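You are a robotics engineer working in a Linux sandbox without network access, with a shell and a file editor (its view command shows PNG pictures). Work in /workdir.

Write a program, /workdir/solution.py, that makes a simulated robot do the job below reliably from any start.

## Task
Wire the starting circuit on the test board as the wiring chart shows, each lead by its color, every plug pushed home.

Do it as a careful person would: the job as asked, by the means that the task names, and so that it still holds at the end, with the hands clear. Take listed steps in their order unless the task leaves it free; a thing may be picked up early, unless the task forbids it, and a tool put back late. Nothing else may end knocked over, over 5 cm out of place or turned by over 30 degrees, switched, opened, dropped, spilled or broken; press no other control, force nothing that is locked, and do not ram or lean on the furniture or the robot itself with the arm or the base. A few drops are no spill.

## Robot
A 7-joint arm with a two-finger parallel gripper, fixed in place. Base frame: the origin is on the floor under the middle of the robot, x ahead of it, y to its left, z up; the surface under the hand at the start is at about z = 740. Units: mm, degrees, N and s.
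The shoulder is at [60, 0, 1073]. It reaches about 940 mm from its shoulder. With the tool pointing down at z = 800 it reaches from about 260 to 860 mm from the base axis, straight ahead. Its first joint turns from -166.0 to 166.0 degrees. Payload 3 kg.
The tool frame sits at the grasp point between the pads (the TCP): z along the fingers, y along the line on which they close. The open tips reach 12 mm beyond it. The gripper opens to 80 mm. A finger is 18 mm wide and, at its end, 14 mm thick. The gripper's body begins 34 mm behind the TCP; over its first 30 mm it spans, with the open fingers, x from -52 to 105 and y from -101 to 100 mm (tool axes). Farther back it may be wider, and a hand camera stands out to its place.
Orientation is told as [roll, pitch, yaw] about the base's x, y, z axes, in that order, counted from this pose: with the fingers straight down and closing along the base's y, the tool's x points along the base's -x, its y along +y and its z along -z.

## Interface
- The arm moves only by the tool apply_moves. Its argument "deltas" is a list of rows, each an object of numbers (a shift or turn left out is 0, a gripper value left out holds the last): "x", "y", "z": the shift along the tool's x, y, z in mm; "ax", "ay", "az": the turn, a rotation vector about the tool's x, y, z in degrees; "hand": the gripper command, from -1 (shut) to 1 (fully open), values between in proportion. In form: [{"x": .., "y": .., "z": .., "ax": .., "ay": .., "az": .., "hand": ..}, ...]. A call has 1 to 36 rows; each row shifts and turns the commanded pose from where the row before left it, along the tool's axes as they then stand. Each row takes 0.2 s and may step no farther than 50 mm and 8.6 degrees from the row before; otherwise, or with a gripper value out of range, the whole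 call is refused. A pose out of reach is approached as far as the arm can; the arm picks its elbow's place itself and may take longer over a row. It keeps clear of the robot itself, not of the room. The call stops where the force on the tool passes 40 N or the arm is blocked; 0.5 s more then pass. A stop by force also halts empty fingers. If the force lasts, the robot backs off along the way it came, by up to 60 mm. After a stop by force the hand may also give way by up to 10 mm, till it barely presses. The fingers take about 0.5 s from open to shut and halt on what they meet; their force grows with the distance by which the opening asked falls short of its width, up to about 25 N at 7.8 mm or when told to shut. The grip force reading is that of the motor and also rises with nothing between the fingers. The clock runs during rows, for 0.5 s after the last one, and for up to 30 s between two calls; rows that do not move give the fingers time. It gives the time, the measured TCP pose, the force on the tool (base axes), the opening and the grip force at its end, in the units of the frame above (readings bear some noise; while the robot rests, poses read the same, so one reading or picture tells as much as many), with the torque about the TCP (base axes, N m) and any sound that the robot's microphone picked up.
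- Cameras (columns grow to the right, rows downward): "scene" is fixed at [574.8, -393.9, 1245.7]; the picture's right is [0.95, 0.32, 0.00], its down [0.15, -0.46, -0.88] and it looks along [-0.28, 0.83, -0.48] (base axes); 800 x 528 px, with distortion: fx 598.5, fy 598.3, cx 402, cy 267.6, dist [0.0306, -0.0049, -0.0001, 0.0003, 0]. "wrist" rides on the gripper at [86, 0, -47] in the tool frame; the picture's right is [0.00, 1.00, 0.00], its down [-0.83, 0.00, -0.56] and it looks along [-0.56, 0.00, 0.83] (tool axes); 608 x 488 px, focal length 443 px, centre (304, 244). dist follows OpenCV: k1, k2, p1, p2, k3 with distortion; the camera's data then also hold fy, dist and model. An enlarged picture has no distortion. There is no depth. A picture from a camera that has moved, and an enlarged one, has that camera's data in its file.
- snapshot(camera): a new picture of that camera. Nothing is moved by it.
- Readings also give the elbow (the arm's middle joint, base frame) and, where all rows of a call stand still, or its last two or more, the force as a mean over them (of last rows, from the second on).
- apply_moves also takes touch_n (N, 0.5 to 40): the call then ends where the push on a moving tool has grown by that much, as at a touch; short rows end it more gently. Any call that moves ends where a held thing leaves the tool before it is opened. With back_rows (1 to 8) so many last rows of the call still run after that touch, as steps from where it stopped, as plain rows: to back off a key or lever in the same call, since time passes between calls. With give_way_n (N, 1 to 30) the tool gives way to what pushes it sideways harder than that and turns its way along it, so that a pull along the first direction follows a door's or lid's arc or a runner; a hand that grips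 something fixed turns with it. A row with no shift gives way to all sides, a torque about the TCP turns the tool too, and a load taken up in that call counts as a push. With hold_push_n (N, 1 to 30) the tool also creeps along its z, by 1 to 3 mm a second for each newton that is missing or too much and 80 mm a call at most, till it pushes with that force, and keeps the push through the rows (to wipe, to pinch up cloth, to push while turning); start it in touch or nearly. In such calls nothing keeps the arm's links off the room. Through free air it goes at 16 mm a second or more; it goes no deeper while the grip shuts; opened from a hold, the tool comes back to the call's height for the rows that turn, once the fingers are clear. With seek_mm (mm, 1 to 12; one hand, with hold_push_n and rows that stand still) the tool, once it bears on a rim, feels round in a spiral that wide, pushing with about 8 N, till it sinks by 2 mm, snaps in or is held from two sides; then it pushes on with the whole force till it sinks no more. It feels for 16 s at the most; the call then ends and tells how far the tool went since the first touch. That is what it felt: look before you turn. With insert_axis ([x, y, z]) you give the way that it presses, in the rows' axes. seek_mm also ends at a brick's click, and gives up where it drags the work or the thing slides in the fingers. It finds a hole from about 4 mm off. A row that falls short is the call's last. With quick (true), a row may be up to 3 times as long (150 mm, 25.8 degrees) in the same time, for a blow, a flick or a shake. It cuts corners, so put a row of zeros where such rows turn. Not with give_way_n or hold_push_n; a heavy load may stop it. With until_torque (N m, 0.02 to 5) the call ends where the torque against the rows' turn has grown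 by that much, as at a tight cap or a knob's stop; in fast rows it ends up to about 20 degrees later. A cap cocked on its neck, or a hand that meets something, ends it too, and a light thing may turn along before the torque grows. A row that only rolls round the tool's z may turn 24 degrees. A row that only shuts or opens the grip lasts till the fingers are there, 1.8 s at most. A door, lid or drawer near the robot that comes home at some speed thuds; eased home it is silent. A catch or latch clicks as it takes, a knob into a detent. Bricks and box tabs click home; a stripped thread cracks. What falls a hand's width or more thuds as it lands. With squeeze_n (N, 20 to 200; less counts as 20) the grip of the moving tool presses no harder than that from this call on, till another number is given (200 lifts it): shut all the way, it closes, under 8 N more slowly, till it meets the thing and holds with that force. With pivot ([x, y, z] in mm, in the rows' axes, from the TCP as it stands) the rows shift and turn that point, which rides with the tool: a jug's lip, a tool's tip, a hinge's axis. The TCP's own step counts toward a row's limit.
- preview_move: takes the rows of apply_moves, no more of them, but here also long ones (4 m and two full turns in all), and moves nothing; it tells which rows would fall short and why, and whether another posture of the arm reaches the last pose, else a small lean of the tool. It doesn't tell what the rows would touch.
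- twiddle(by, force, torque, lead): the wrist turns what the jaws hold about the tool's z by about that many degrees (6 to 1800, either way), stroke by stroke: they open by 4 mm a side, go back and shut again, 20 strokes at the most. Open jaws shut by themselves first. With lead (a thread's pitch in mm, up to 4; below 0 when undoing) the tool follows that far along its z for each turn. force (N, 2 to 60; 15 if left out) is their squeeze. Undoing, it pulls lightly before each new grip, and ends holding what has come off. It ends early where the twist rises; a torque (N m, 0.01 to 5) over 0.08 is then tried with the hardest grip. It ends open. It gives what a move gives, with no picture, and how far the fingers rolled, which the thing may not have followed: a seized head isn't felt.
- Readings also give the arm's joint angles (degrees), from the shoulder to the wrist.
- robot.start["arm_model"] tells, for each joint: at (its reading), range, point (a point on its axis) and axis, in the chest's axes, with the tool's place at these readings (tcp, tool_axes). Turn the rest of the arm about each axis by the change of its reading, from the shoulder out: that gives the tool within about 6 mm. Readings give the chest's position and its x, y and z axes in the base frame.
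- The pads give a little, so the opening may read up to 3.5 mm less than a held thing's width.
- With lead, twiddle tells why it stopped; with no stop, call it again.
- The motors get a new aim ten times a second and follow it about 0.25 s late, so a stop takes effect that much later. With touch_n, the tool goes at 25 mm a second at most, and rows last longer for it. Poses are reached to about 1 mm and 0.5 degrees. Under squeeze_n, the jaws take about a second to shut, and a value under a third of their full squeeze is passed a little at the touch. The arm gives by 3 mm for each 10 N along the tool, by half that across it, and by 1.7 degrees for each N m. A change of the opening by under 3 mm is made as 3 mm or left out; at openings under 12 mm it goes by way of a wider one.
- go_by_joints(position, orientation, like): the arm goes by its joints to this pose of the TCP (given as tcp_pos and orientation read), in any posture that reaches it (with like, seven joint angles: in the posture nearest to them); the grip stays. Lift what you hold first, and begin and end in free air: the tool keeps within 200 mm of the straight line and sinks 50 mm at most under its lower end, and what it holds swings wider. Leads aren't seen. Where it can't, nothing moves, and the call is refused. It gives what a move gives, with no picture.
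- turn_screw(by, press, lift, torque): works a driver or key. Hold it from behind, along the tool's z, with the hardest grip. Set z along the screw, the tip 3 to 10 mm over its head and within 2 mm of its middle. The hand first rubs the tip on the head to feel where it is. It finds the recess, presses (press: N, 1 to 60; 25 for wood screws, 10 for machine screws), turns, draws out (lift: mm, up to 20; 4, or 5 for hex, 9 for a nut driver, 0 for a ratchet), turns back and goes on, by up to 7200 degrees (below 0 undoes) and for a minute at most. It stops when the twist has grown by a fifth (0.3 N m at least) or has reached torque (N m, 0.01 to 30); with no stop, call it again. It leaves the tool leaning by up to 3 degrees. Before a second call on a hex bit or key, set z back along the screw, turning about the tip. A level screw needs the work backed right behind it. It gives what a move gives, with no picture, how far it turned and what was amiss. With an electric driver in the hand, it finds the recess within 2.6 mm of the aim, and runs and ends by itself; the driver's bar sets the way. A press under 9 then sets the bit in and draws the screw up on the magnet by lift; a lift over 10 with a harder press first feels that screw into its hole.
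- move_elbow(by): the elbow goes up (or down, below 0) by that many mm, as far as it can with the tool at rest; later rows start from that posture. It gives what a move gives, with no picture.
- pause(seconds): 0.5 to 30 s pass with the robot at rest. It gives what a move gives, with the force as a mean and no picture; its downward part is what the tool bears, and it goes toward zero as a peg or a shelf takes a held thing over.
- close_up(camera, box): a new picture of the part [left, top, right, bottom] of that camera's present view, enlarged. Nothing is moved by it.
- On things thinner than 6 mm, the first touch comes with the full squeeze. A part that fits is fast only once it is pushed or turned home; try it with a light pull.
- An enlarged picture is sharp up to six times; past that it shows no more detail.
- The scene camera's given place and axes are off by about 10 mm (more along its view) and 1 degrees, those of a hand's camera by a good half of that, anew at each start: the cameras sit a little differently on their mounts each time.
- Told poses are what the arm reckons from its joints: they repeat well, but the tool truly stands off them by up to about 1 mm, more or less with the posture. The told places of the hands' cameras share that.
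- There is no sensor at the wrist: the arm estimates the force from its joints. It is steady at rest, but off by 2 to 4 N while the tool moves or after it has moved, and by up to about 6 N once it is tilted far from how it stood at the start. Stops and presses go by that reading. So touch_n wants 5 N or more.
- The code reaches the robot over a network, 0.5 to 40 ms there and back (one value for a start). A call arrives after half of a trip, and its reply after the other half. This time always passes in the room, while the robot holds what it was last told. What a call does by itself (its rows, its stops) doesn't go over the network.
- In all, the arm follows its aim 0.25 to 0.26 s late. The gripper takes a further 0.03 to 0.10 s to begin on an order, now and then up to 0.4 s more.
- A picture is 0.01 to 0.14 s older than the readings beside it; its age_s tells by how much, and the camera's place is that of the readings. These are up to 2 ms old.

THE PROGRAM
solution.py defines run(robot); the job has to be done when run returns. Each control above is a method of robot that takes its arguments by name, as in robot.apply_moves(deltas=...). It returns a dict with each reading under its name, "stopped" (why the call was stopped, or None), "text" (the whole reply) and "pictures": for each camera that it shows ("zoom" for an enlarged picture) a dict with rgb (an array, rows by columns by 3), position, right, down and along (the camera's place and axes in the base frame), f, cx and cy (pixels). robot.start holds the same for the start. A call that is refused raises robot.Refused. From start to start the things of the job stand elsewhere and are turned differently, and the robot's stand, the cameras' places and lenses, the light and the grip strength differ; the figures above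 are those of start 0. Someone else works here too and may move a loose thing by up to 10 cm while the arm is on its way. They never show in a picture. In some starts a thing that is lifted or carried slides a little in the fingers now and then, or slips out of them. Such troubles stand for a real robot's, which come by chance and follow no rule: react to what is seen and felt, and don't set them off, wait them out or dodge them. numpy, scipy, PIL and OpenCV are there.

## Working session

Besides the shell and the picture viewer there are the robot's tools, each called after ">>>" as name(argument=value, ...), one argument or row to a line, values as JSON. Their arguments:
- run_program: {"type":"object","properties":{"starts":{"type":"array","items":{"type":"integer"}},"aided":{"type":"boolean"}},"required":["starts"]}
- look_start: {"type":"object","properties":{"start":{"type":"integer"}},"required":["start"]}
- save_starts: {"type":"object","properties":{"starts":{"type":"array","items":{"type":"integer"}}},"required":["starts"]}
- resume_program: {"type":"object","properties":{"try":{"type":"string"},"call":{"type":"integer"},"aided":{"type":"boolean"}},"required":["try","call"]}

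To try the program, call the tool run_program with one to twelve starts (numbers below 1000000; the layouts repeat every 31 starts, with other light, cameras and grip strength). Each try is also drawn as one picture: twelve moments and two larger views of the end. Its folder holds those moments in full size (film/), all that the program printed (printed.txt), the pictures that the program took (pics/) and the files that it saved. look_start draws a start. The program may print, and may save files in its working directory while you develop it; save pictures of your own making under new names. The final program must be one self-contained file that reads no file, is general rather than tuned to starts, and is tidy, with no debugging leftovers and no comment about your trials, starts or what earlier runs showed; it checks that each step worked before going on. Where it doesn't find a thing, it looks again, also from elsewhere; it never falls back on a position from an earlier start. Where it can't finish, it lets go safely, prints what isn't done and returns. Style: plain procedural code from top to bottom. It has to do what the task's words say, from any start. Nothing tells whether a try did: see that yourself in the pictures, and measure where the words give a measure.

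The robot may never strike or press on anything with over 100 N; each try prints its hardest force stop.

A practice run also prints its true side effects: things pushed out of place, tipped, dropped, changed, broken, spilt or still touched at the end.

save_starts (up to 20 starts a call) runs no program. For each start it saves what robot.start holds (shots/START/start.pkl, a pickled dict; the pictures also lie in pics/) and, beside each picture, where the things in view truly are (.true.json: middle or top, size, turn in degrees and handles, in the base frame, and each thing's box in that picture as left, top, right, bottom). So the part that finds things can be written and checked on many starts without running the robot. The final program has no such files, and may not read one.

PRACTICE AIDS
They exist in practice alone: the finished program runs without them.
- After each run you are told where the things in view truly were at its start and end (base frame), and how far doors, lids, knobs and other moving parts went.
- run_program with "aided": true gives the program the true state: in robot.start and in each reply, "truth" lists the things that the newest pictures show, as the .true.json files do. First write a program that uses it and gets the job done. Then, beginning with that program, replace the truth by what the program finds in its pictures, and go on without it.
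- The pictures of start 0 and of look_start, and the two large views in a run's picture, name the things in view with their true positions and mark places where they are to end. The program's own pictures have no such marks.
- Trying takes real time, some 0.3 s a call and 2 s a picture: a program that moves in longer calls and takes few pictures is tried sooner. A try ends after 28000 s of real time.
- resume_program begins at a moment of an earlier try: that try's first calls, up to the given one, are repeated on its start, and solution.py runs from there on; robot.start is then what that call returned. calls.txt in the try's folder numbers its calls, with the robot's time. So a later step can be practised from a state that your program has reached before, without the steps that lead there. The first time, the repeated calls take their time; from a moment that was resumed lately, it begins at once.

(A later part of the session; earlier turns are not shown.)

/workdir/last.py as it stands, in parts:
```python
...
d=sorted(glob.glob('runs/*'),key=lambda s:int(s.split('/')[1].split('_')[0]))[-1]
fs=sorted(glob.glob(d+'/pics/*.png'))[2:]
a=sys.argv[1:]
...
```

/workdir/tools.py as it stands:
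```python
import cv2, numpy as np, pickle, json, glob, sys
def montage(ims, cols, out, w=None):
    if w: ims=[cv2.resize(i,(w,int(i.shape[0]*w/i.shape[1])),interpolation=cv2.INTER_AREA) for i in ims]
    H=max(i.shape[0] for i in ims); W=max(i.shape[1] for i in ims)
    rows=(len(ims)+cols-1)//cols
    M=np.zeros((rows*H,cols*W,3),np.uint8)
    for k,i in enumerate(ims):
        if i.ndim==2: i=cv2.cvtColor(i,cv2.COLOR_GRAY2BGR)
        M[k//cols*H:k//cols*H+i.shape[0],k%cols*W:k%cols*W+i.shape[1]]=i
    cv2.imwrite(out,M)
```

View /workdir/tmp/m1.png

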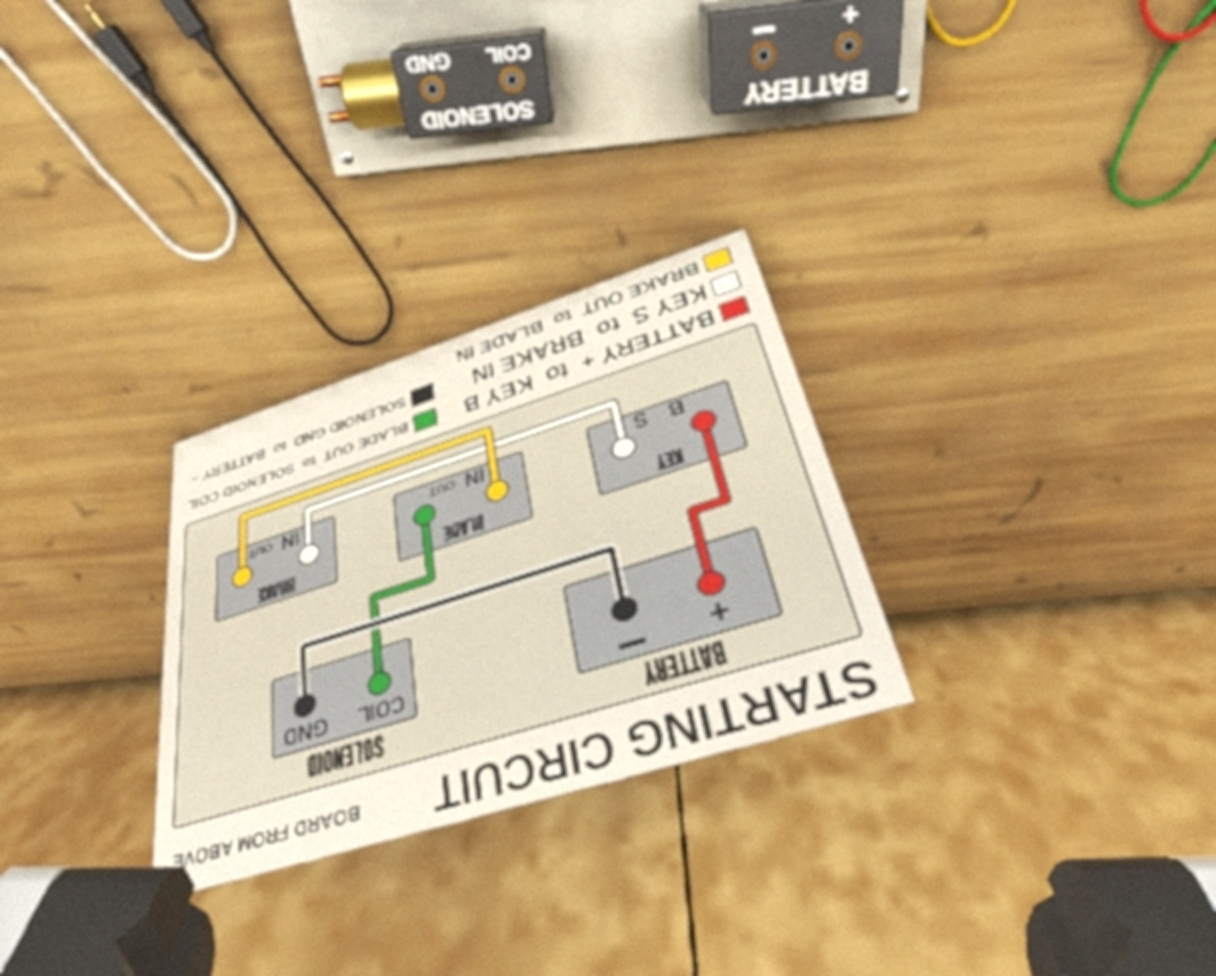

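>>> run_program(
  starts=[104,105,106,107,108,109,110,111,112,113,114,115],
)

```text
start 104: the program ran to its end; ended at 1044 s after 672 calls; force stops 0; side effects: none; picture: runs/064_start104/film.png
truly, at the start (base frame, mm): red jumper lead middle [100.0, 705.0, 743.0]; red bullet plug middle [8.0, 617.0, 746.0], turned -36.0 degrees; red bullet plug middle [43.0, 591.0, 746.0], turned -36.0 degrees; white jumper lead middle [654.0, 243.0, 743.0]; white bullet plug middle [543.0, 181.0, 746.0], turned -51.0 degrees; white bullet plug middle [570.0, 147.0, 746.0], turned -51.0 degrees; yellow jumper lead middle [113.0, 512.0, 743.0]; yellow bullet plug middle [68.0, 432.0, 746.0], turned -63.0 degrees; yellow bullet plug middle [87.0, 393.0, 746.0], turned -63.0 degrees; green jumper lead middle [-21.0, 697.0, 743.0]; green bullet plug middle [-138.0, 647.0, 746.0], turned -57.0 degrees; green bullet plug middle [-114.0, 610.0, 746.0], turned -57.0 degrees; black jumper lead middle [432.0, 265.0, 743.0]; black bullet plug middle [320.0, 203.0, 746.0], turned -51.0 degrees; black bullet plug middle [348.0, 169.0, 746.0], turned -51.0 degrees; wiring chart middle [615.0, 580.0, 873.0], turned -44.0 degrees
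truly, at the end (base frame, mm): red jumper lead middle [220.0, 441.0, 873.0]; red bullet plug middle [248.0, 539.0, 813.0], turned -45.0 degrees; red bullet plug middle [172.0, 487.0, 791.0], turned 154.0 degrees; white jumper lead middle [228.0, 359.0, 824.0]; white bullet plug middle [330.0, 329.0, 791.0], turned -20.0 degrees; white bullet plug middle [202.0, 457.0, 791.0], turned 180.0 degrees; yellow jumper lead middle [311.0, 356.0, 824.0]; yellow bullet plug middle [360.0, 299.0, 791.0], turned -15.0 degrees; yellow bullet plug middle [251.0, 408.0, 790.0], turned -50.0 degrees; green jumper lead middle [292.0, 356.0, 799.0]; green bullet plug middle [368.0, 419.0, 797.0], turned 125.0 degrees; green bullet plug middle [281.0, 378.0, 791.0], turned -34.0 degrees; black jumper lead middle [297.0, 408.0, 849.0]; black bullet plug middle [277.0, 509.0, 813.0], turned 60.0 degrees; black bullet plug middle [397.0, 389.0, 797.0], turned 125.0 degrees; wiring chart middle [615.0, 580.0, 873.0], turned -44.0 degrees
All five leads are wired and every plug is home.

start 105: the program ran to its end; ended at 1318 s after 872 calls; force stops 0; side effects: none; picture: runs/064_start105/film.png
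truly, at the start (base frame, mm): red jumper lead middle [466.0, 348.0, 743.0]; red bullet plug middle [372.0, 435.0, 746.0], turned -123.0 degrees; red bullet plug middle [348.0, 397.0, 746.0], turned -123.0 degrees; white jumper lead middle [568.0, -353.0, 743.0]; white bullet plug middle [461.0, -284.0, 746.0], turned -113.0 degrees; white bullet plug middle [444.0, -324.0, 746.0], turned -113.0 degrees; yellow jumper lead middle [374.0, 152.0, 772.0]; yellow bullet plug middle [295.0, 243.0, 746.0], turned -128.0 degrees; yellow bullet plug middle [268.0, 209.0, 746.0], turned -128.0 degrees; green jumper lead middle [358.0, 445.0, 745.0]; green bullet plug middle [291.0, 390.0, 746.0], turned -89.0 degrees; green bullet plug middle [293.0, 346.0, 746.0], turned -89.0 degrees; black jumper lead middle [428.0, -109.0, 743.0]; black bullet plug middle [301.0, -81.0, 746.0], turned -83.0 degrees; black bullet plug middle [307.0, -125.0, 746.0], turned -83.0 degrees
truly, at the end (base frame, mm): red jumper lead middle [417.0, 156.0, 868.0]; red bullet plug middle [506.0, 206.0, 813.0], turned -90.0 degrees; red bullet plug middle [416.0, 223.0, 791.0], turned 110.0 degrees; white jumper lead middle [363.0, 89.0, 827.0]; white bullet plug middle [416.0, -1.0, 791.0], turned 134.0 degrees; white bullet plug middle [416.0, 181.0, 791.0], turned -135.0 degrees; yellow jumper lead middle [394.0, 24.0, 832.0]; yellow bullet plug middle [416.0, -43.0, 791.0], turned 140.0 degrees; yellow bullet plug middle [416.0, 111.0, 791.0], turned 175.0 degrees; green jumper lead middle [424.0, -2.0, 814.0]; green bullet plug middle [416.0, 69.0, 791.0], turned 100.0 degrees; green bullet plug middle [506.0, 36.0, 797.0], turned 99.0 degrees; black jumper lead middle [450.0, 78.0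, 849.0]; black bullet plug middle [506.0, 164.0, 813.0], turned -75.0 degrees; black bullet plug middle [506.0, -6.0, 796.0], turned 16.0 degrees; wiring chart middle [749.0, 46.0, 873.0], turned -101.0 degrees
All five leads are wired and every plug is home.

start 106: the program ran to its end; ended at 1129 s after 731 calls; force stops 0; side effects: none; picture: runs/064_start106/film.png
truly, at the start (base frame, mm): red jumper lead middle [554.0, 207.0, 743.0]; red bullet plug middle [450.0, 280.0, 746.0], turned -115.0 degrees; red bullet plug middle [431.0, 241.0, 746.0], turned -115.0 degrees; white jumper lead middle [713.0, -332.0, 743.0]; white bullet plug middle [588.0, -305.0, 746.0], turned -92.0 degrees; white bullet plug middle [586.0, -349.0, 746.0], turned -92.0 degrees; yellow jumper lead middle [561.0, 65.0, 769.0]; yellow bullet plug middle [471.0, 138.0, 746.0], turned -121.0 degrees; yellow bullet plug middle [448.0, 101.0, 746.0], turned -121.0 degrees; green jumper lead middle [754.0, 333.0, 743.0]; green bullet plug middle [627.0, 342.0, 746.0], turned -84.0 degrees; green bullet plug middle [632.0, 299.0, 746.0], turned -84.0 degrees; black jumper lead middle [539.0, -253.0, 749.0]; black bullet plug middle [456.0, -169.0, 746.0], turned -125.0 degrees; black bullet plug middle [431.0, -205.0, 746.0], turned -125.0 degrees
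truly, at the end (base frame, mm): red jumper lead middle [564.0, 11.0, 875.0]; red bullet plug middle [656.0, 56.0, 813.0], turned -105.0 degrees; red bullet plug middle [566.0, 73.0, 791.0], turned 109.0 degrees; white jumper lead middle [511.0, -51.0, 830.0]; white bullet plug middle [566.0, 31.0, 791.0], turned -130.0 degrees; white bullet plug middle [566.0, -151.0, 791.0], turned -160.0 degrees; yellow jumper lead middle [511.0, -109.0, 826.0]; yellow bullet plug middle [566.0, -39.0, 791.0], turned -4.0 degrees; yellow bullet plug middle [566.0, -193.0, 791.0], turned 50.0 degrees; green jumper lead middle [555.0, -74.0, 811.0]; green bullet plug middle [656.0, -114.0, 797.0], turned 79.0 degrees; green bullet plug middle [566.0, -81.0, 791.0], turned -79.0 degrees; black jumper lead middle [618.0, -61.0, 863.0]; black bullet plug middle [656.0, 14.0, 813.0], turned 15.0 degrees; black bullet plug middle [656.0, -156.0, 797.0], turned 70.0 degrees; wiring chart middle [921.0, -5.0, 873.0], turned -73.0 degrees
All five leads are wired and every plug is home.

start 107: the program ran to its end; ended at 1140 s after 791 calls; force stops 0; side effects: none; picture: runs/064_start107/film.png
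truly, at the start (base frame, mm): red jumper lead middle [212.0, 709.0, 743.0]; red bullet plug middle [102.0, 646.0, 746.0], turned -53.0 degrees; red bullet plug middle [128.0, 611.0, 746.0], turned -53.0 degrees; white jumper lead middle [635.0, 120.0, 743.0]; white bullet plug middle [513.0, 80.0, 746.0], turned -62.0 degrees; white bullet plug middle [534.0, 41.0, 746.0], turned -62.0 degrees; yellow jumper lead middle [197.0, 553.0, 743.0]; yellow bullet plug middle [78.0, 522.0, 746.0], turned -74.0 degrees; yellow bullet plug middle [90.0, 480.0, 746.0], turned -74.0 degrees; green jumper lead middle [169.0, 699.0, 745.0]; green bullet plug middle [41.0, 703.0, 746.0], turned -84.0 degrees; green bullet plug middle [49.0, 662.0, 746.0], turned -75.0 degrees; black jumper lead middle [544.0, 314.0, 743.0]; black bullet plug middle [450.0, 225.0, 746.0], turned -33.0 degrees; black bullet plug middle [487.0, 201.0, 746.0], turned -33.0 degrees
truly, at the end (base frame, mm): red jumper lead middle [300.0, 455.0, 821.0]; red bullet plug middle [242.0, 487.0, 791.0], turned -114.0 degrees; red bullet plug middle [318.0, 539.0, 813.0], turned -45.0 degrees; white jumper lead middle [309.0, 360.0, 799.0]; white bullet plug middle [401.0, 329.0, 791.0], turned -25.0 degrees; white bullet plug middle [272.0, 458.0, 791.0], turned -90.0 degrees; yellow jumper lead middle [340.0, 350.0, 893.0]; yellow bullet plug middle [322.0, 408.0, 791.0], turned -49.0 degrees; yellow bullet plug middle [431.0, 299.0, 791.0], turned -15.0 degrees; green jumper lead middle [360.0, 358.0, 819.0]; green bullet plug middle [439.0, 419.0, 797.0], turned 146.0 degrees; green bullet plug middle [352.0, 378.0, 791.0], turned -125.0 degrees; black jumper lead middle [370.0, 405.0, 854.0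]; black bullet plug middle [348.0, 509.0, 813.0], turned 60.0 degrees; black bullet plug middle [468.0, 389.0, 797.0], turned 154.0 degrees; wiring chart middle [580.0, 642.0, 873.0], turned -60.0 degrees
All five leads are wired and every plug is home.

start 108: the program ran to its end; ended at 1082 s after 707 calls; force stops 1, the hardest at 74 N; side effects: none; picture: runs/064_start108/film.png
truly, at the start (base frame, mm): red jumper lead middle [434.0, 433.0, 743.0]; red bullet plug middle [318.0, 423.0, 746.0], turned -69.0 degrees; red bullet plug middle [309.0, 378.0, 746.0], turned -73.0 degrees; white jumper lead middle [594.0, -363.0, 743.0]; white bullet plug middle [497.0, -280.0, 746.0], turned -121.0 degrees; white bullet plug middle [474.0, -318.0, 746.0], turned -121.0 degrees; yellow jumper lead middle [504.0, 288.0, 743.0]; yellow bullet plug middle [398.0, 337.0, 746.0], turned -122.0 degrees; yellow bullet plug middle [374.0, 300.0, 746.0], turned -122.0 degrees; green jumper lead middle [494.0, 500.0, 743.0]; green bullet plug middle [356.0, 502.0, 746.0], turned -84.0 degrees; green bullet plug middle [387.0, 478.0, 746.0], turned -100.0 degrees; black jumper lead middle [433.0, -228.0, 743.0]; black bullet plug middle [328.0, -164.0, 746.0], turned -120.0 degrees; black bullet plug middle [306.0, -202.0, 746.0], turned -120.0 degrees
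truly, at the end (base frame, mm): red jumper lead middle [400.0, 183.0, 868.0]; red bullet plug middle [506.0, 206.0, 813.0], turned 4.0 degrees; red bullet plug middle [416.0, 223.0, 791.0], turned -70.0 degrees; white jumper lead middle [385.0, 120.0, 866.0]; white bullet plug middle [416.0, 181.0, 791.0], turned -40.0 degrees; white bullet plug middle [416.0, -1.0, 791.0], turned 120.0 degrees; yellow jumper lead middle [381.0, 57.0, 804.0]; yellow bullet plug middle [416.0, -43.0, 791.0], turned -4.0 degrees; yellow bullet plug middle [416.0, 111.0, 791.0], turned 175.0 degrees; green jumper lead middle [421.0, 101.0, 808.0]; green bullet plug middle [506.0, 36.0, 797.0], turned 70.0 degrees; green bullet plug middle [416.0, 69.0, 791.0], turned -79.0 degrees; black jumper lead middle [469.0, 90.0, 829.0]; black bullet plug middle [506.0, -6.0, 797.0], turned 80.0 degrees; black bullet plug middle [506.0, 164.0, 813.0], turned -75.0 degrees; wiring chart middle [755.0, -39.0, 873.0], turned -85.0 degrees
All five leads are wired and every plug is home.

start 109: the program ran to its end; ended at 1201 s after 803 calls; force stops 0; side effects: none; picture: runs/064_start109/film.png
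truly, at the start (base frame, mm): red jumper lead middle [214.0, 592.0, 743.0]; red bullet plug middle [115.0, 512.0, 746.0], turned -40.0 degrees; red bullet plug middle [149.0, 483.0, 746.0], turned -40.0 degrees; white jumper lead middle [759.0, 79.0, 743.0]; white bullet plug middle [632.0, 63.0, 746.0], turned -73.0 degrees; white bullet plug middle [645.0, 21.0, 746.0], turned -73.0 degrees; yellow jumper lead middle [264.0, 491.0, 743.0]; yellow bullet plug middle [199.0, 387.0, 746.0], turned -28.0 degrees; yellow bullet plug middle [238.0, 366.0, 746.0], turned -28.0 degrees; green jumper lead middle [236.0, 665.0, 743.0]; green bullet plug middle [144.0, 577.0, 746.0], turned -36.0 degrees; green bullet plug middle [179.0, 551.0, 746.0], turned -36.0 degrees; black jumper lead middle [498.0, 162.0, 743.0]; black bullet plug middle [375.0, 164.0, 746.0], turned -43.0 degrees; black bullet plug middle [407.0, 134.0, 746.0], turned -43.0 degrees; wiring chart middle [542.0, 581.0, 873.0], turned -46.0 degrees
truly, at the end (base frame, mm): red jumper lead middle [340.0, 383.0, 896.0]; red bullet plug middle [389.0, 468.0, 813.0], turned -95.0 degrees; red bullet plug middle [313.0, 416.0, 791.0], turned 154.0 degrees; white jumper lead middle [428.0, 328.0, 825.0]; white bullet plug middle [472.0, 258.0, 791.0], turned 155.0 degrees; white bullet plug middle [343.0, 387.0, 791.0], turned -91.0 degrees; yellow jumper lead middle [409.0, 278.0, 818.0]; yellow bullet plug middle [501.0, 228.0, 791.0], turned -15.0 degrees; yellow bullet plug middle [392.0, 337.0, 791.0], turned -140.0 degrees; green jumper lead middle [399.0, 354.0, 820.0]; green bullet plug middle [509.0, 348.0, 797.0], turned 85.0 degrees; green bullet plug middle [422.0, 308.0, 791.0], turned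 -36.0 degrees; black jumper lead middle [453.0, 350.0, 840.0]; black bullet plug middle [539.0, 318.0, 797.0], turned 90.0 degrees; black bullet plug middle [419.0, 438.0, 813.0], turned -95.0 degrees; wiring chart middle [542.0, 581.0, 873.0], turned -46.0 degrees
All five leads are wired and every plug is home.

start 110: the program ran to its end; ended at 1155 s after 824 calls; force stops 2, the hardest at 40 N; side effects: none; picture: runs/064_start110/film.png
truly, at the start (base frame, mm): red jumper lead middle [446.0, -140.0, 743.0]; red bullet plug middle [379.0, -32.0, 746.0], turned -138.0 degrees; red bullet plug middle [346.0, -61.0, 746.0], turned -138.0 degrees; white jumper lead middle [69.0, -638.0, 743.0]; white bullet plug middle [9.0, -525.0, 746.0], turned -142.0 degrees; white bullet plug middle [-25.0, -552.0, 746.0], turned -142.0 degrees; yellow jumper lead middle [562.0, -255.0, 743.0]; yellow bullet plug middle [505.0, -141.0, 746.0], turned -144.0 degrees; yellow bullet plug middle [470.0, -167.0, 746.0], turned -144.0 degrees; green jumper lead middle [543.0, -14.0, 743.0]; green bullet plug middle [431.0, 48.0, 746.0], turned -109.0 degrees; green bullet plug middle [417.0, 6.0, 746.0], turned -109.0 degrees; black jumper lead middle [165.0, -472.0, 743.0]; black bullet plug middle [61.0, -394.0, 746.0], turned -106.0 degrees; black bullet plug middle [48.0, -436.0, 746.0], turned -106.0 degrees; wiring chart middle [475.0, -616.0, 873.0], turned -138.0 degrees
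truly, at the end (base frame, mm): red jumper lead middle [332.0, -257.0, 820.0]; red bullet plug middle [433.0, -283.0, 813.0], turned -135.0 degrees; red bullet plug middle [381.0, -207.0, 791.0], turned 65.0 degrees; white jumper lead middle [281.0, -285.0, 806.0]; white bullet plug middle [223.0, -366.0, 791.0], turned -114.0 degrees; white bullet plug middle [351.0, -237.0, 791.0], turned 180.0 degrees; yellow jumper lead middle [249.0, -303.0, 808.0]; yellow bullet plug middle [193.0, -395.0, 791.0], turned -104.0 degrees; yellow bullet plug middle [302.0, -287.0, 791.0], turned 131.0 degrees; green jumper lead middle [255.0, -328.0, 801.0]; green bullet plug middle [272.0, -316.0, 791.0], turned -126.0 degrees; green bullet plug middle [312.0, -403.0, 797.0], turned 35.0 degrees; black jumper lead middle [289.0, -337.0, 847.0]; black bullet plug middle [403.0, -313.0, 813.0], turned -118.0 degrees; black bullet plug middle [283.0, -433.0, 797.0], turned 35.0 degrees; wiring chart middle [475.0, -616.0, 873.0], turned -138.0 degrees
All five leads are wired and every plug is home.

start 111: the program ran to its end; ended at 1103 s after 756 calls; force stops 0; side effects: none; picture: runs/064_start111/film.png
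truly, at the start (base frame, mm): red jumper lead middle [296.0, 602.0, 743.0]; red bullet plug middle [194.0, 525.0, 746.0], turned -45.0 degrees; red bullet plug middle [227.0, 495.0, 746.0], turned -43.0 degrees; white jumper lead middle [710.0, 122.0, 743.0]; white bullet plug middle [602.0, 56.0, 746.0], turned -48.0 degrees; white bullet plug middle [631.0, 23.0, 746.0], turned -48.0 degrees; yellow jumper lead middle [281.0, 423.0, 743.0]; yellow bullet plug middle [193.0, 331.0, 746.0], turned -34.0 degrees; yellow bullet plug middle [223.0, 311.0, 746.0], turned -36.0 degrees; green jumper lead middle [164.0, 573.0, 743.0]; green bullet plug middle [39.0, 547.0, 746.0], turned -68.0 degrees; green bullet plug middle [56.0, 506.0, 746.0], turned -68.0 degrees; black jumper lead middle [565.0, 110.0, 743.0]; black bullet plug middle [501.0, -3.0, 746.0], turned -7.0 degrees; black bullet plug middle [545.0, -9.0, 746.0], turned -7.0 degrees
truly, at the end (base frame, mm): red jumper lead middle [360.0, 296.0, 844.0]; red bullet plug middle [389.0, 397.0, 813.0], turned -80.0 degrees; red bullet plug middle [313.0, 346.0, 791.0], turned 155.0 degrees; white jumper lead middle [390.0, 235.0, 799.0]; white bullet plug middle [472.0, 187.0, 791.0], turned -25.0 degrees; white bullet plug middle [343.0, 316.0, 791.0], turned -90.0 degrees; yellow jumper lead middle [448.0, 240.0, 810.0]; yellow bullet plug middle [501.0, 158.0, 791.0], turned -13.0 degrees; yellow bullet plug middle [392.0, 267.0, 791.0], turned -50.0 degrees; green jumper lead middle [460.0, 199.0, 817.0]; green bullet plug middle [422.0, 237.0, 791.0], turned 52.0 degrees; green bullet plug middle [509.0, 277.0, 797.0], turned 120.0 degrees; black jumper lead middle [441.0, 273.0, 842.0]; black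 bullet plug middle [419.0, 368.0, 813.0], turned -75.0 degrees; black bullet plug middle [539.0, 248.0, 797.0], turned 125.0 degrees; wiring chart middle [616.0, 483.0, 873.0], turned -35.0 degrees
All five leads are wired and every plug is home.

start 112: the program ran to its end; ended at 1041 s after 672 calls; force stops 0; side effects: none; picture: runs/064_start112/film.png
truly, at the start (base frame, mm): red jumper lead middle [220.0, 648.0, 743.0]; red bullet plug middle [144.0, 545.0, 746.0], turned -26.0 degrees; red bullet plug middle [184.0, 525.0, 746.0], turned -26.0 degrees; white jumper lead middle [759.0, 99.0, 743.0]; white bullet plug middle [643.0, 45.0, 746.0], turned -55.0 degrees; white bullet plug middle [668.0, 9.0, 746.0], turned -55.0 degrees; yellow jumper lead middle [321.0, 559.0, 743.0]; yellow bullet plug middle [227.0, 512.0, 746.0], turned -60.0 degrees; yellow bullet plug middle [249.0, 474.0, 746.0], turned -60.0 degrees; green jumper lead middle [125.0, 741.0, 743.0]; green bullet plug middle [71.0, 625.0, 746.0], turned -15.0 degrees; green bullet plug middle [113.0, 614.0, 746.0], turned -15.0 degrees; black jumper lead middle [543.0, 145.0, 743.0]; black bullet plug middle [433.0, 81.0, 746.0], turned -50.0 degrees; black bullet plug middle [462.0, 47.0, 746.0], turned -50.0 degrees; wiring chart middle [525.0, 577.0, 873.0], turned -42.0 degrees
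truly, at the end (base frame, mm): red jumper lead middle [318.0, 336.0, 877.0]; red bullet plug middle [354.0, 433.0, 813.0], turned -65.0 degrees; red bullet plug middle [278.0, 381.0, 791.0], turned 155.0 degrees; white jumper lead middle [365.0, 292.0, 810.0]; white bullet plug middle [436.0, 223.0, 791.0], turned -25.0 degrees; white bullet plug middle [308.0, 351.0, 791.0], turned -90.0 degrees; yellow jumper lead middle [367.0, 256.0, 824.0]; yellow bullet plug middle [466.0, 193.0, 791.0], turned -21.0 degrees; yellow bullet plug middle [357.0, 302.0, 791.0], turned -140.0 degrees; green jumper lead middle [405.0, 244.0, 814.0]; green bullet plug middle [474.0, 313.0, 797.0], turned 164.0 degrees; green bullet plug middle [387.0, 272.0, 791.0], turned -125.0 degrees; black jumper lead middle [404.0, 302.0, 854.0]; black bullet plug middle [383.0, 403.0, 812.0], turned 65.0 degrees; black bullet plug middle [503.0, 283.0, 797.0], turned 124.0 degrees; wiring chart middle [525.0, 577.0, 873.0], turned -42.0 degrees
All five leads are wired and every plug is home.

start 113: the program ran to its end; ended at 1020 s after 653 calls; force stops 0; side effects: none; picture: runs/064_start113/film.png
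truly, at the start (base frame, mm): red jumper lead middle [130.0, 653.0, 744.0]; red bullet plug middle [7.0, 623.0, 746.0], turned -66.0 degrees; red bullet plug middle [23.0, 580.0, 746.0], turned -65.0 degrees; white jumper lead middle [710.0, 288.0, 743.0]; white bullet plug middle [586.0, 256.0, 746.0], turned -65.0 degrees; white bullet plug middle [605.0, 216.0, 746.0], turned -65.0 degrees; yellow jumper lead middle [132.0, 681.0, 743.0]; yellow bullet plug middle [74.0, 567.0, 746.0], turned -19.0 degrees; yellow bullet plug middle [115.0, 554.0, 746.0], turned -18.0 degrees; green jumper lead middle [84.0, 772.0, 743.0]; green bullet plug middle [-38.0, 737.0, 746.0], turned -65.0 degrees; green bullet plug middle [-19.0, 697.0, 746.0], turned -64.0 degrees; black jumper lead middle [417.0, 277.0, 743.0]; black bullet plug middle [298.0, 227.0, 746.0], turned -37.0 degrees; black bullet plug middle [334.0, 201.0, 746.0], turned -37.0 degrees
truly, at the end (base frame, mm): red jumper lead middle [262.0, 475.0, 845.0]; red bullet plug middle [283.0, 574.0, 813.0], turned -44.0 degrees; red bullet plug middle [207.0, 523.0, 791.0], turned 155.0 degrees; white jumper lead middle [276.0, 403.0, 798.0]; white bullet plug middle [237.0, 493.0, 791.0], turned 90.0 degrees; white bullet plug middle [366.0, 364.0, 791.0], turned -20.0 degrees; yellow jumper lead middle [301.0, 359.0, 810.0]; yellow bullet plug middle [286.0, 443.0, 790.0], turned 40.0 degrees; yellow bullet plug middle [395.0, 335.0, 791.0], turned -15.0 degrees; green jumper lead middle [315.0, 395.0, 801.0]; green bullet plug middle [316.0, 414.0, 791.0], turned -35.0 degrees; green bullet plug middle [403.0, 454.0, 797.0], turned 125.0 degrees; black jumper lead middle [330.0, 454.0, 852.0]; black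 bullet plug middle [433.0, 424.0, 797.0], turned 126.0 degrees; black bullet plug middle [313.0, 545.0, 813.0], turned -30.0 degrees; wiring chart middle [575.0, 691.0, 873.0], turned -47.0 degrees
All five leads are wired and every plug is home.

start 114: the program ran to its end; ended at 996 s after 665 calls; force stops 0; side effects: none; picture: runs/064_start114/film.png
truly, at the start (base frame, mm): red jumper lead middle [241.0, 600.0, 743.0]; red bullet plug middle [125.0, 546.0, 746.0], turned -55.0 degrees; red bullet plug middle [150.0, 510.0, 746.0], turned -55.0 degrees; white jumper lead middle [725.0, 107.0, 743.0]; white bullet plug middle [603.0, 68.0, 746.0], turned -62.0 degrees; white bullet plug middle [624.0, 29.0, 746.0], turned -62.0 degrees; yellow jumper lead middle [207.0, 449.0, 743.0]; yellow bullet plug middle [152.0, 334.0, 746.0], turned -16.0 degrees; yellow bullet plug middle [194.0, 322.0, 746.0], turned -16.0 degrees; green jumper lead middle [59.0, 590.0, 743.0]; green bullet plug middle [-7.0, 480.0, 746.0], turned -21.0 degrees; green bullet plug middle [35.0, 465.0, 746.0], turned -21.0 degrees; black jumper lead middle [488.0, 143.0, 743.0]; black bullet plug middle [386.0, 66.0, 746.0], turned -15.0 degrees; black bullet plug middle [429.0, 55.0, 746.0], turned -15.0 degrees; wiring chart middle [594.0, 545.0, 873.0], turned -36.0 degrees
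truly, at the end (base frame, mm): red jumper lead middle [325.0, 333.0, 845.0]; red bullet plug middle [354.0, 433.0, 813.0], turned -55.0 degrees; red bullet plug middle [278.0, 381.0, 791.0], turned 154.0 degrees; white jumper lead middle [353.0, 273.0, 800.0]; white bullet plug middle [436.0, 223.0, 791.0], turned -25.0 degrees; white bullet plug middle [308.0, 351.0, 791.0], turned -90.0 degrees; yellow jumper lead middle [367.0, 223.0, 799.0]; yellow bullet plug middle [466.0, 193.0, 791.0], turned -15.0 degrees; yellow bullet plug middle [357.0, 302.0, 790.0], turned -140.0 degrees; green jumper lead middle [407.0, 245.0, 802.0]; green bullet plug middle [387.0, 272.0, 791.0], turned -35.0 degrees; green bullet plug middle [474.0, 313.0, 797.0], turned 126.0 degrees; black jumper lead middle [403.0, 313.0, 851.0]; black bullet plug middle [503.0, 283.0, 797.0], turned 125.0 degrees; black bullet plug middle [383.0, 403.0, 813.0], turned -30.0 degrees; wiring chart middle [594.0, 545.0, 873.0], turned -36.0 degrees
All five leads are wired and every plug is home.

start 115: the program ran to its end; ended at 1261 s after 791 calls; force stops 0; side effects: none; picture: runs/064_start115/film.png
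truly, at the start (base frame, mm): red jumper lead middle [113.0, 519.0, 743.0]; red bullet plug middle [27.0, 425.0, 746.0], turned -32.0 degrees; red bullet plug middle [64.0, 401.0, 746.0], turned -32.0 degrees; white jumper lead middle [766.0, 116.0, 743.0]; white bullet plug middle [638.0, 112.0, 746.0], turned -78.0 degrees; white bullet plug middle [647.0, 69.0, 746.0], turned -78.0 degrees; yellow jumper lead middle [264.0, 597.0, 743.0]; yellow bullet plug middle [170.0, 511.0, 746.0], turned -38.0 degrees; yellow bullet plug middle [205.0, 484.0, 746.0], turned -38.0 degrees; green jumper lead middle [85.0, 647.0, 743.0]; green bullet plug middle [-8.0, 559.0, 746.0], turned -37.0 degrees; green bullet plug middle [28.0, 533.0, 746.0], turned -37.0 degrees; black jumper lead middle [546.0, 196.0, 743.0]; black bullet plug middle [460.0, 102.0, 746.0], turned -33.0 degrees; black bullet plug middle [497.0, 79.0, 746.0], turned -33.0 degrees; wiring chart middle [628.0, 543.0, 873.0], turned -36.0 degrees
truly, at the end (base frame, mm): red jumper lead middle [287.0, 371.0, 874.0]; red bullet plug middle [318.0, 468.0, 813.0], turned -55.0 degrees; red bullet plug middle [243.0, 417.0, 791.0], turned 155.0 degrees; white jumper lead middle [394.0, 378.0, 830.0]; white bullet plug middle [272.0, 387.0, 791.0], turned 0.0 degrees; white bullet plug middle [401.0, 258.0, 791.0], turned -24.0 degrees; yellow jumper lead middle [390.0, 250.0, 815.0]; yellow bullet plug middle [431.0, 228.0, 792.0], turned 130.0 degrees; yellow bullet plug middle [322.0, 337.0, 791.0], turned -50.0 degrees; green jumper lead middle [391.0, 272.0, 806.0]; green bullet plug middle [351.0, 308.0, 791.0], turned -36.0 degrees; green bullet plug middle [438.0, 348.0, 797.0], turned 159.0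 degrees; black jumper lead middle [368.0, 337.0, 850.0]; black bullet plug middle [348.0, 439.0, 813.0], turned 60.0 degrees; black bullet plug middle [468.0, 318.0, 797.0], turned 125.0 degrees; wiring chart middle [628.0, 543.0, 873.0], turned -36.0 degrees
All five leads are wired and every plug is home.
```

```bash
cd /workdir && cp solution.py tmp/solution_064.py; ls runs/064_start108 | head; head -5 runs/064_start108/calls.txt; grep -n -i "stop\|force" runs/064_start108/calls.txt | head; grep -n -i "stop\|force" runs/064_start110/calls.txt | head; cat story.py
```

```text
calls.txt
film
film.png
pics
printed.txt
solution.py
1 0.0 s snapshot
2 4.9 s apply_moves
3 6.5 s go_by_joints
4 7.2 s apply_moves
5 8.3 s pause
# story.py RUNDIR FROM TO COLS W [kind] : montage of a clean run's pictures, with call number and time
from tools import *
d,a,b,cols,w=sys.argv[1],*map(int,sys.argv[2:6]); kind=sys.argv[6] if len(sys.argv)>6 else ''
T={int(l.split()[0]):l.split()[1] for l in open(d+'/calls.txt')}
ims=[]
for f in sorted(glob.glob(d+'/pics/*%s.png'%kind),key=lambda f:int(f.split('/')[-1].split('_')[0])):
    n=int(f.split('/')[-1].split('_')[0])
    if a<=n<=b:
        im=cv2.imread(f); im=cv2.resize(im,(w,int(w*0.8)),interpolation=cv2.INTER_AREA)
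        cv2.putText(im,'%d %s'%(n,T.get(n,'')),(3,14),0,0.5,(255,255,0),2); ims.append(im)
print(len(ims)); montage(ims,cols,'tmp/m1.png')
```

View /workdir/runs/064_start108/film.png

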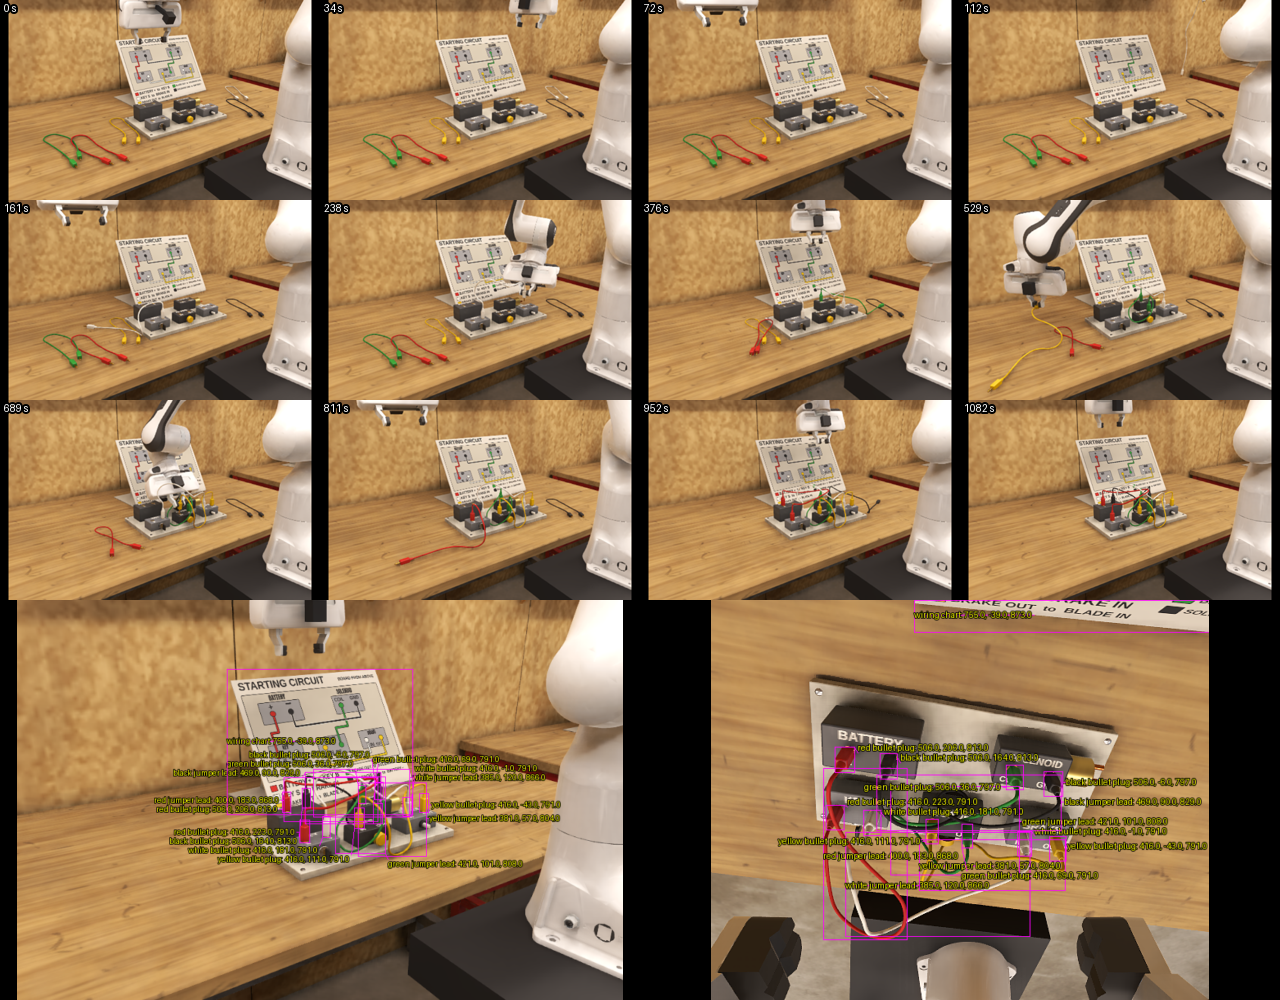

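```bash
cd /workdir && python - <<'EOF'
L=[l.split() for l in open('runs/064_start108/calls.txt')]
out=[];prev=0
for n,t,_,k in L:
    t=float(t); out.append({'apply_moves':'%.1f'%(t-prev),'pause':'p','snapshot':'[S%s t%d]\n'%(n,t),'close_up':'[Z%s]'%n,'move_elbow':'E','go_by_joints':'J'}[k]); prev=t
print(' '.join(out))
EOF
ls runs/064_start108/pics | head -5; ls runs/064_start108/pics | wc -l
```

```text
[S1 t0]
 4.9 J 0.7 p [S6 t8]
 3.9 0.9 0.7 p [S11 t14]
 1.3 2.9 1.1 p [S16 t21]
 1.9 3.7 1.3 p [S21 t29]
 2.0 3.2 1.5 p [S26 t36]
 2.3 E 3.3 1.2 p [S32 t45]
 1.9 2.3 1.5 p [S37 t52]
 2.5 4.7 1.3 p [S42 t61]
 2.8 1.7 0.8 p [S47 t68]
 0.9 3.2 0.7 p [S52 t74]
 1.2 E 4.3 0.7 p [S58 t82]
 1.0 2.6 0.8 p [S63 t87]
 1.5 3.3 1.5 p [S68 t94]
 2.3 1.7 1.6 p [S73 t101]
 0.9 p [S76 t103]
 1.3 1.1 1.1 0.9 4.5 3.4 3.9 E p 5.7 p [Z88] 1.5 p [Z91] 1.2 1.4 0.9 1.1 0.9 0.9 0.9 1.8 1.1 1.1 9.6 0.8 E 2.7 0.7 p [S108 t158]
 2.7 E 0.8 J 1.3 1.2 1.5 p [S117 t169]
 1.0 p [S120 t171]
 1.2 1.2 1.1 0.7 0.9 1.9 0.9 1.4 0.9 1.3 2.1 3.1 0.7 p [S135 t190]
 1.4 4.1 1.5 p [S140 t198]
 1.0 p [S143 t200]
 1.3 1.2 1.1 0.7 0.7 0.9 19.4 6.7 E 1.9 p [Z155] 1.5 p [Z158] 1.4 0.8 0.7 1.3 1.1 1.1 0.9 0.7 1.8 1.1 0.7 10.3 0.7 E 1.1 J 0.8 1.2 0.7 p [S179 t272]
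 1.3 1.7 1.5 p [S184 t278]
 1.0 p [S187 t280]
 1.2 1.1 1.1 0.9 5.2 2.4 p 5.5 1.6 1.3 0.9 1.3 2.0 1.9 0.7 p [S204 t310]
 2.4 1.8 1.5 p [S209 t317]
 0.9 p [S212 t318]
 1.6 1.1 1.1 0.7 0.8 0.9 4.3 3.3 E 3.3 E 2.7 E p 7.5 p [Z229] 1.4 p [Z232] 1.3 1.3 1.1 1.1 0.9 0.8 1.7 1.1 1.3 9.9 0.7 5.8 0.7 p [S247 t384]
 1.3 3.9 1.5 p [S252 t392]
 0.9 p [S255 t394]
 1.3 1.1 1.1 0.9 19.7 2.3 2.2 p [Z264] 1.3 p [Z267] 1.2 0.7 1.3 1.1 1.2 0.9 0.9 0.7 1.7 1.1 1.4 10.3 0.7 6.7 0.7 p [S284 t457]
 1.3 E 2.0 1.5 p [S290 t464]
 0.9 p [S293 t466]
 1.3 1.1 1.1 0.9 3.1 4.0 5.3 1.3 0.9 1.3 2.2 E 1.3 J 0.7 0.7 0.7 p [S312 t497]
 1.3 4.4 1.6 p [S317 t505]
 0.9 p [S320 t507]
 1.2 1.1 1.2 0.9 5.4 3.1 E p 5.5 1.5 1.3 0.9 1.3 2.2 4.9 0.7 p [S338 t542]
 2.5 4.9 1.5 p [S343 t552]
 1.0 p [S346 t554]
 1.2 1.1 1.1 0.9 4.7 3.3 3.4 2.1 E p 7.3 p [Z359] 1.5 p [Z362] 1.2 1.3 1.1 1.1 1.0 0.7 1.7 1.1 1.8 10.2 0.8 E 2.9 0.7 p [S378 t613]
 2.0 E 3.9 1.5 p [S384 t622]
 1.0 p [S387 t624]
 1.2 1.1 1.2 0.7 0.7 0.9 1.5 0.9 1.3 1.0 1.3 2.1 E 3.9 0.7 p [S404 t645]
 1.2 E 3.9 1.5 p [S410 t653]
 0.9 p [S413 t655]
 1.1 1.1 1.1 1.0 19.5 2.3 E 1.9 p [Z423] 1.3 p [Z426] 1.2 0.7 0.8 1.3 0.9 0.9 0.7 0.7 0.7 1.6 0.9 0.7 0.7 1.3 1.1 1.4 0.9 1.1 0.7 1.7 1.1 0.9 10.3 0.7 E 6.4 0.7 p [S455 t730]
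 2.7 E 0.7 J 1.4 1.2 1.5 p [S464 t741]
 0.9 p [S467 t743]
 1.4 1.1 1.1 0.8 0.9 0.9 4.3 3.5 3.0 p 7.5 p [Z480] 1.2 p [Z483] 1.3 0.7 1.3 0.9 0.7 0.7 0.8 0.7 1.3 1.1 0.9 1.1 0.9 1.2 0.7 1.7 1.1 1.3 10.4 0.7 6.9 0.8 p [S507 t811]
 1.4 3.5 1.5 p [S512 t818]
 0.9 p [S515 t820]
 1.1 1.1 1.1 1.0 19.3 7.7 1.5 E 1.9 p [Z526] 1.2 p [Z529] 1.3 0.7 1.3 1.1 1.1 1.0 0.7 1.7 1.1 0.9 9.5 0.7 E 1.1 J 0.7 1.2 0.8 p [S549 t890]
 2.9 1.7 1.5 p [S554 t898]
 0.9 p [S557 t900]
 1.2 1.1 1.1 0.7 0.8 0.9 4.3 3.4 E 3.9 E p 7.3 p [Z572] 1.2 p [Z575] 1.2 1.3 1.1 1.2 0.9 0.7 1.7 1.1 1.3 9.6 0.7 6.1 0.8 p [S590 t960]
 1.3 4.2 1.5 p [S595 t968]
 0.9 p [S598 t970]
 1.3 1.1 1.1 0.7 0.7 0.9 19.2 2.3 2.0 p [Z609] 1.2 p [Z612] 1.3 0.7 0.7 1.3 1.2 1.1 0.9 0.9 0.7 1.7 1.1 1.2 9.4 0.7 7.7 1.0 0.7 p [S631 t1036]
 [Z632] [Z633] [Z634] [Z635] [Z636] [Z637] [Z638] [Z639] [Z640] [Z641] 0.7 E 2.1 0.7 p [S647 t1042]
 [Z648] [Z649] [Z650] [Z651] [Z652] [Z653] [Z654] [Z655] [Z656] [Z657] 0.7 2.2 0.8 p [S662 t1047]
 [Z663] [Z664] [Z665] [Z666] [Z667] [Z668] [Z669] [Z670] [Z671] 0.8 E 2.9 0.7 p [S677 t1053]
 [Z678] [Z679] [Z680] [Z681] [Z682] [Z683] [Z684] [Z685] [Z686] [Z687] 0.7 E 1.4 J 1.3 0.7 0.7 p [S696 t1062]
 [Z697] [Z698] [Z699] [Z700] [Z701] [Z702] [Z703] [Z704] [Z705] [Z706] 19.6
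000_scene.json
000_scene.png
000_wrist.json
000_wrist.png
001_scene.json
268
```

```bash
cd /workdir && python story.py runs/064_start108 284 345 3 500 wrist; sed -n 284,313p runs/064_start108/calls.txt | tr '\n' ';'; ls runs/064_start108/film
```

```text
6
284 457.7 s snapshot;285 459.0 s apply_moves;286 459.8 s move_elbow;287 461.8 s apply_moves;288 463.3 s apply_moves;289 464.3 s pause;290 464.3 s snapshot;291 465.2 s apply_moves;292 466.2 s pause;293 466.2 s snapshot;294 467.5 s apply_moves;295 468.6 s apply_moves;296 469.7 s apply_moves;297 470.6 s apply_moves;298 473.7 s apply_moves;299 477.7 s apply_moves;300 483.0 s apply_moves;301 484.3 s apply_moves;302 485.2 s apply_moves;303 486.5 s apply_moves;304 488.7 s apply_moves;305 489.5 s move_elbow;306 490.8 s apply_moves;307 494.3 s go_by_joints;308 495.0 s apply_moves;309 495.7 s apply_moves;310 496.4 s apply_moves;311 497.4 s pause;312 497.4 s snapshot;313 498.7 s apply_moves;00_0s.png
01_34s.png
02_72s.png
03_112s.png
04_161s.png
05_238s.png
06_376s.png
07_529s.png
08_689s.png
09_811s.png
10_952s.png
11_1082s.png
```

View /workdir/tmp/m1.png

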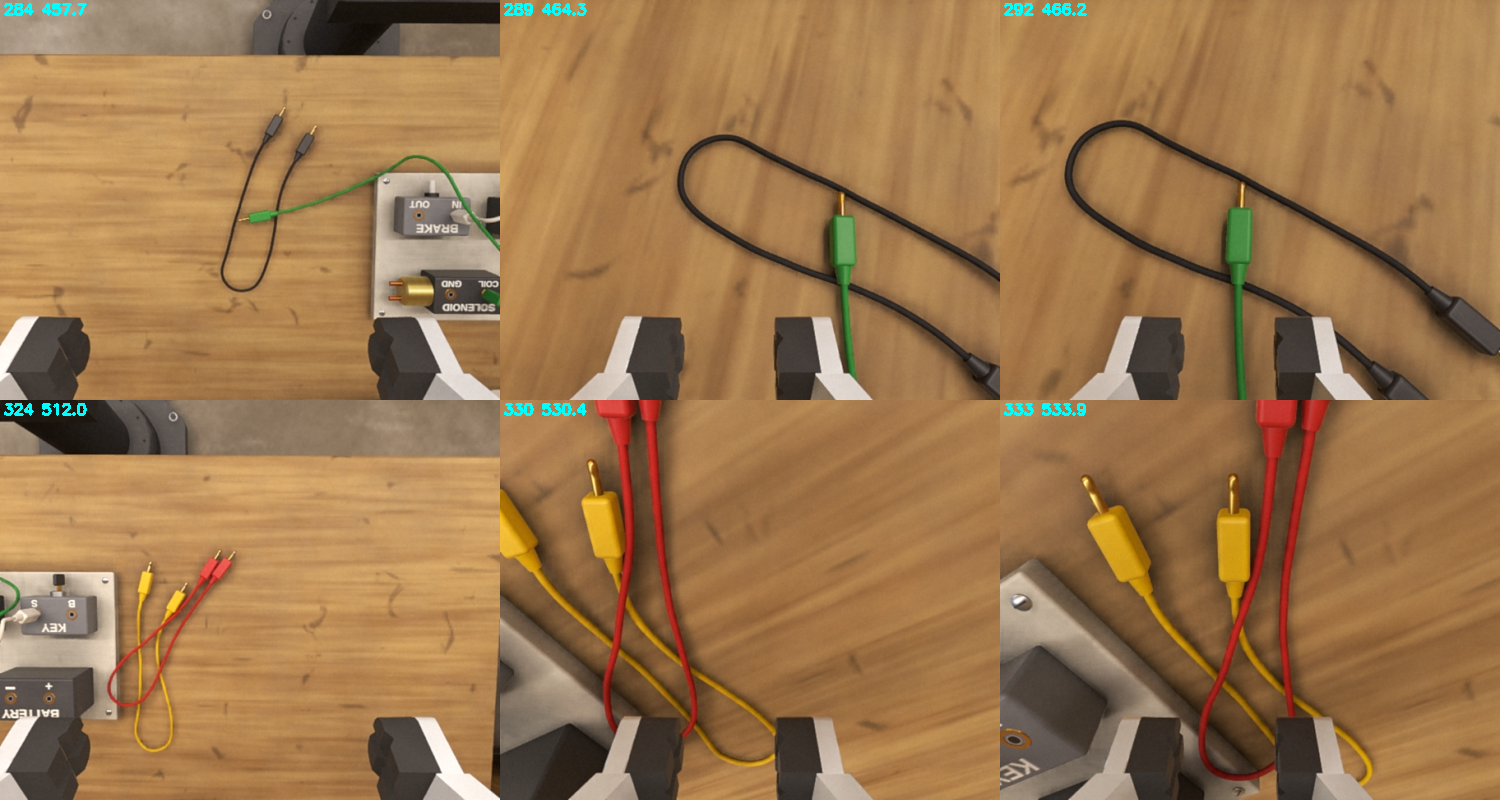

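```bash
cd /workdir && cat > story.py <<'EOF'
# story.py RUNDIR FROM TO COLS W : montage of a clean run's pictures between two call numbers
from tools import *
d,a,b,cols,w=sys.argv[1],*map(int,sys.argv[2:6])
C=[(int(l.split()[0]),l.split()[1]) for l in open(d+'/calls.txt') if l.split()[-1] in('snapshot','close_up')]
F=[f for f in sorted(glob.glob(d+'/pics/*.png'),key=lambda f:int(f.split('/')[-1].split('_')[0])) if not f.split('/')[-1].startswith('000')]
print(len(C),len(F))
ims=[]
for (n,t),f in zip(C,F):
    if a<=n<=b:
        im=cv2.imread(f); im=cv2.resize(im,(w,int(w*0.8)),interpolation=cv2.INTER_AREA)
        cv2.putText(im,'%d %s %s'%(n,t,f.split('/')[-1]),(3,14),0,0.5,(255,255,0),2); ims.append(im)
print(len(ims)); montage(ims,cols,'tmp/m1.png')
EOF
python story.py runs/064_start108 284 338 4 420
```

```text
132 132
7
```

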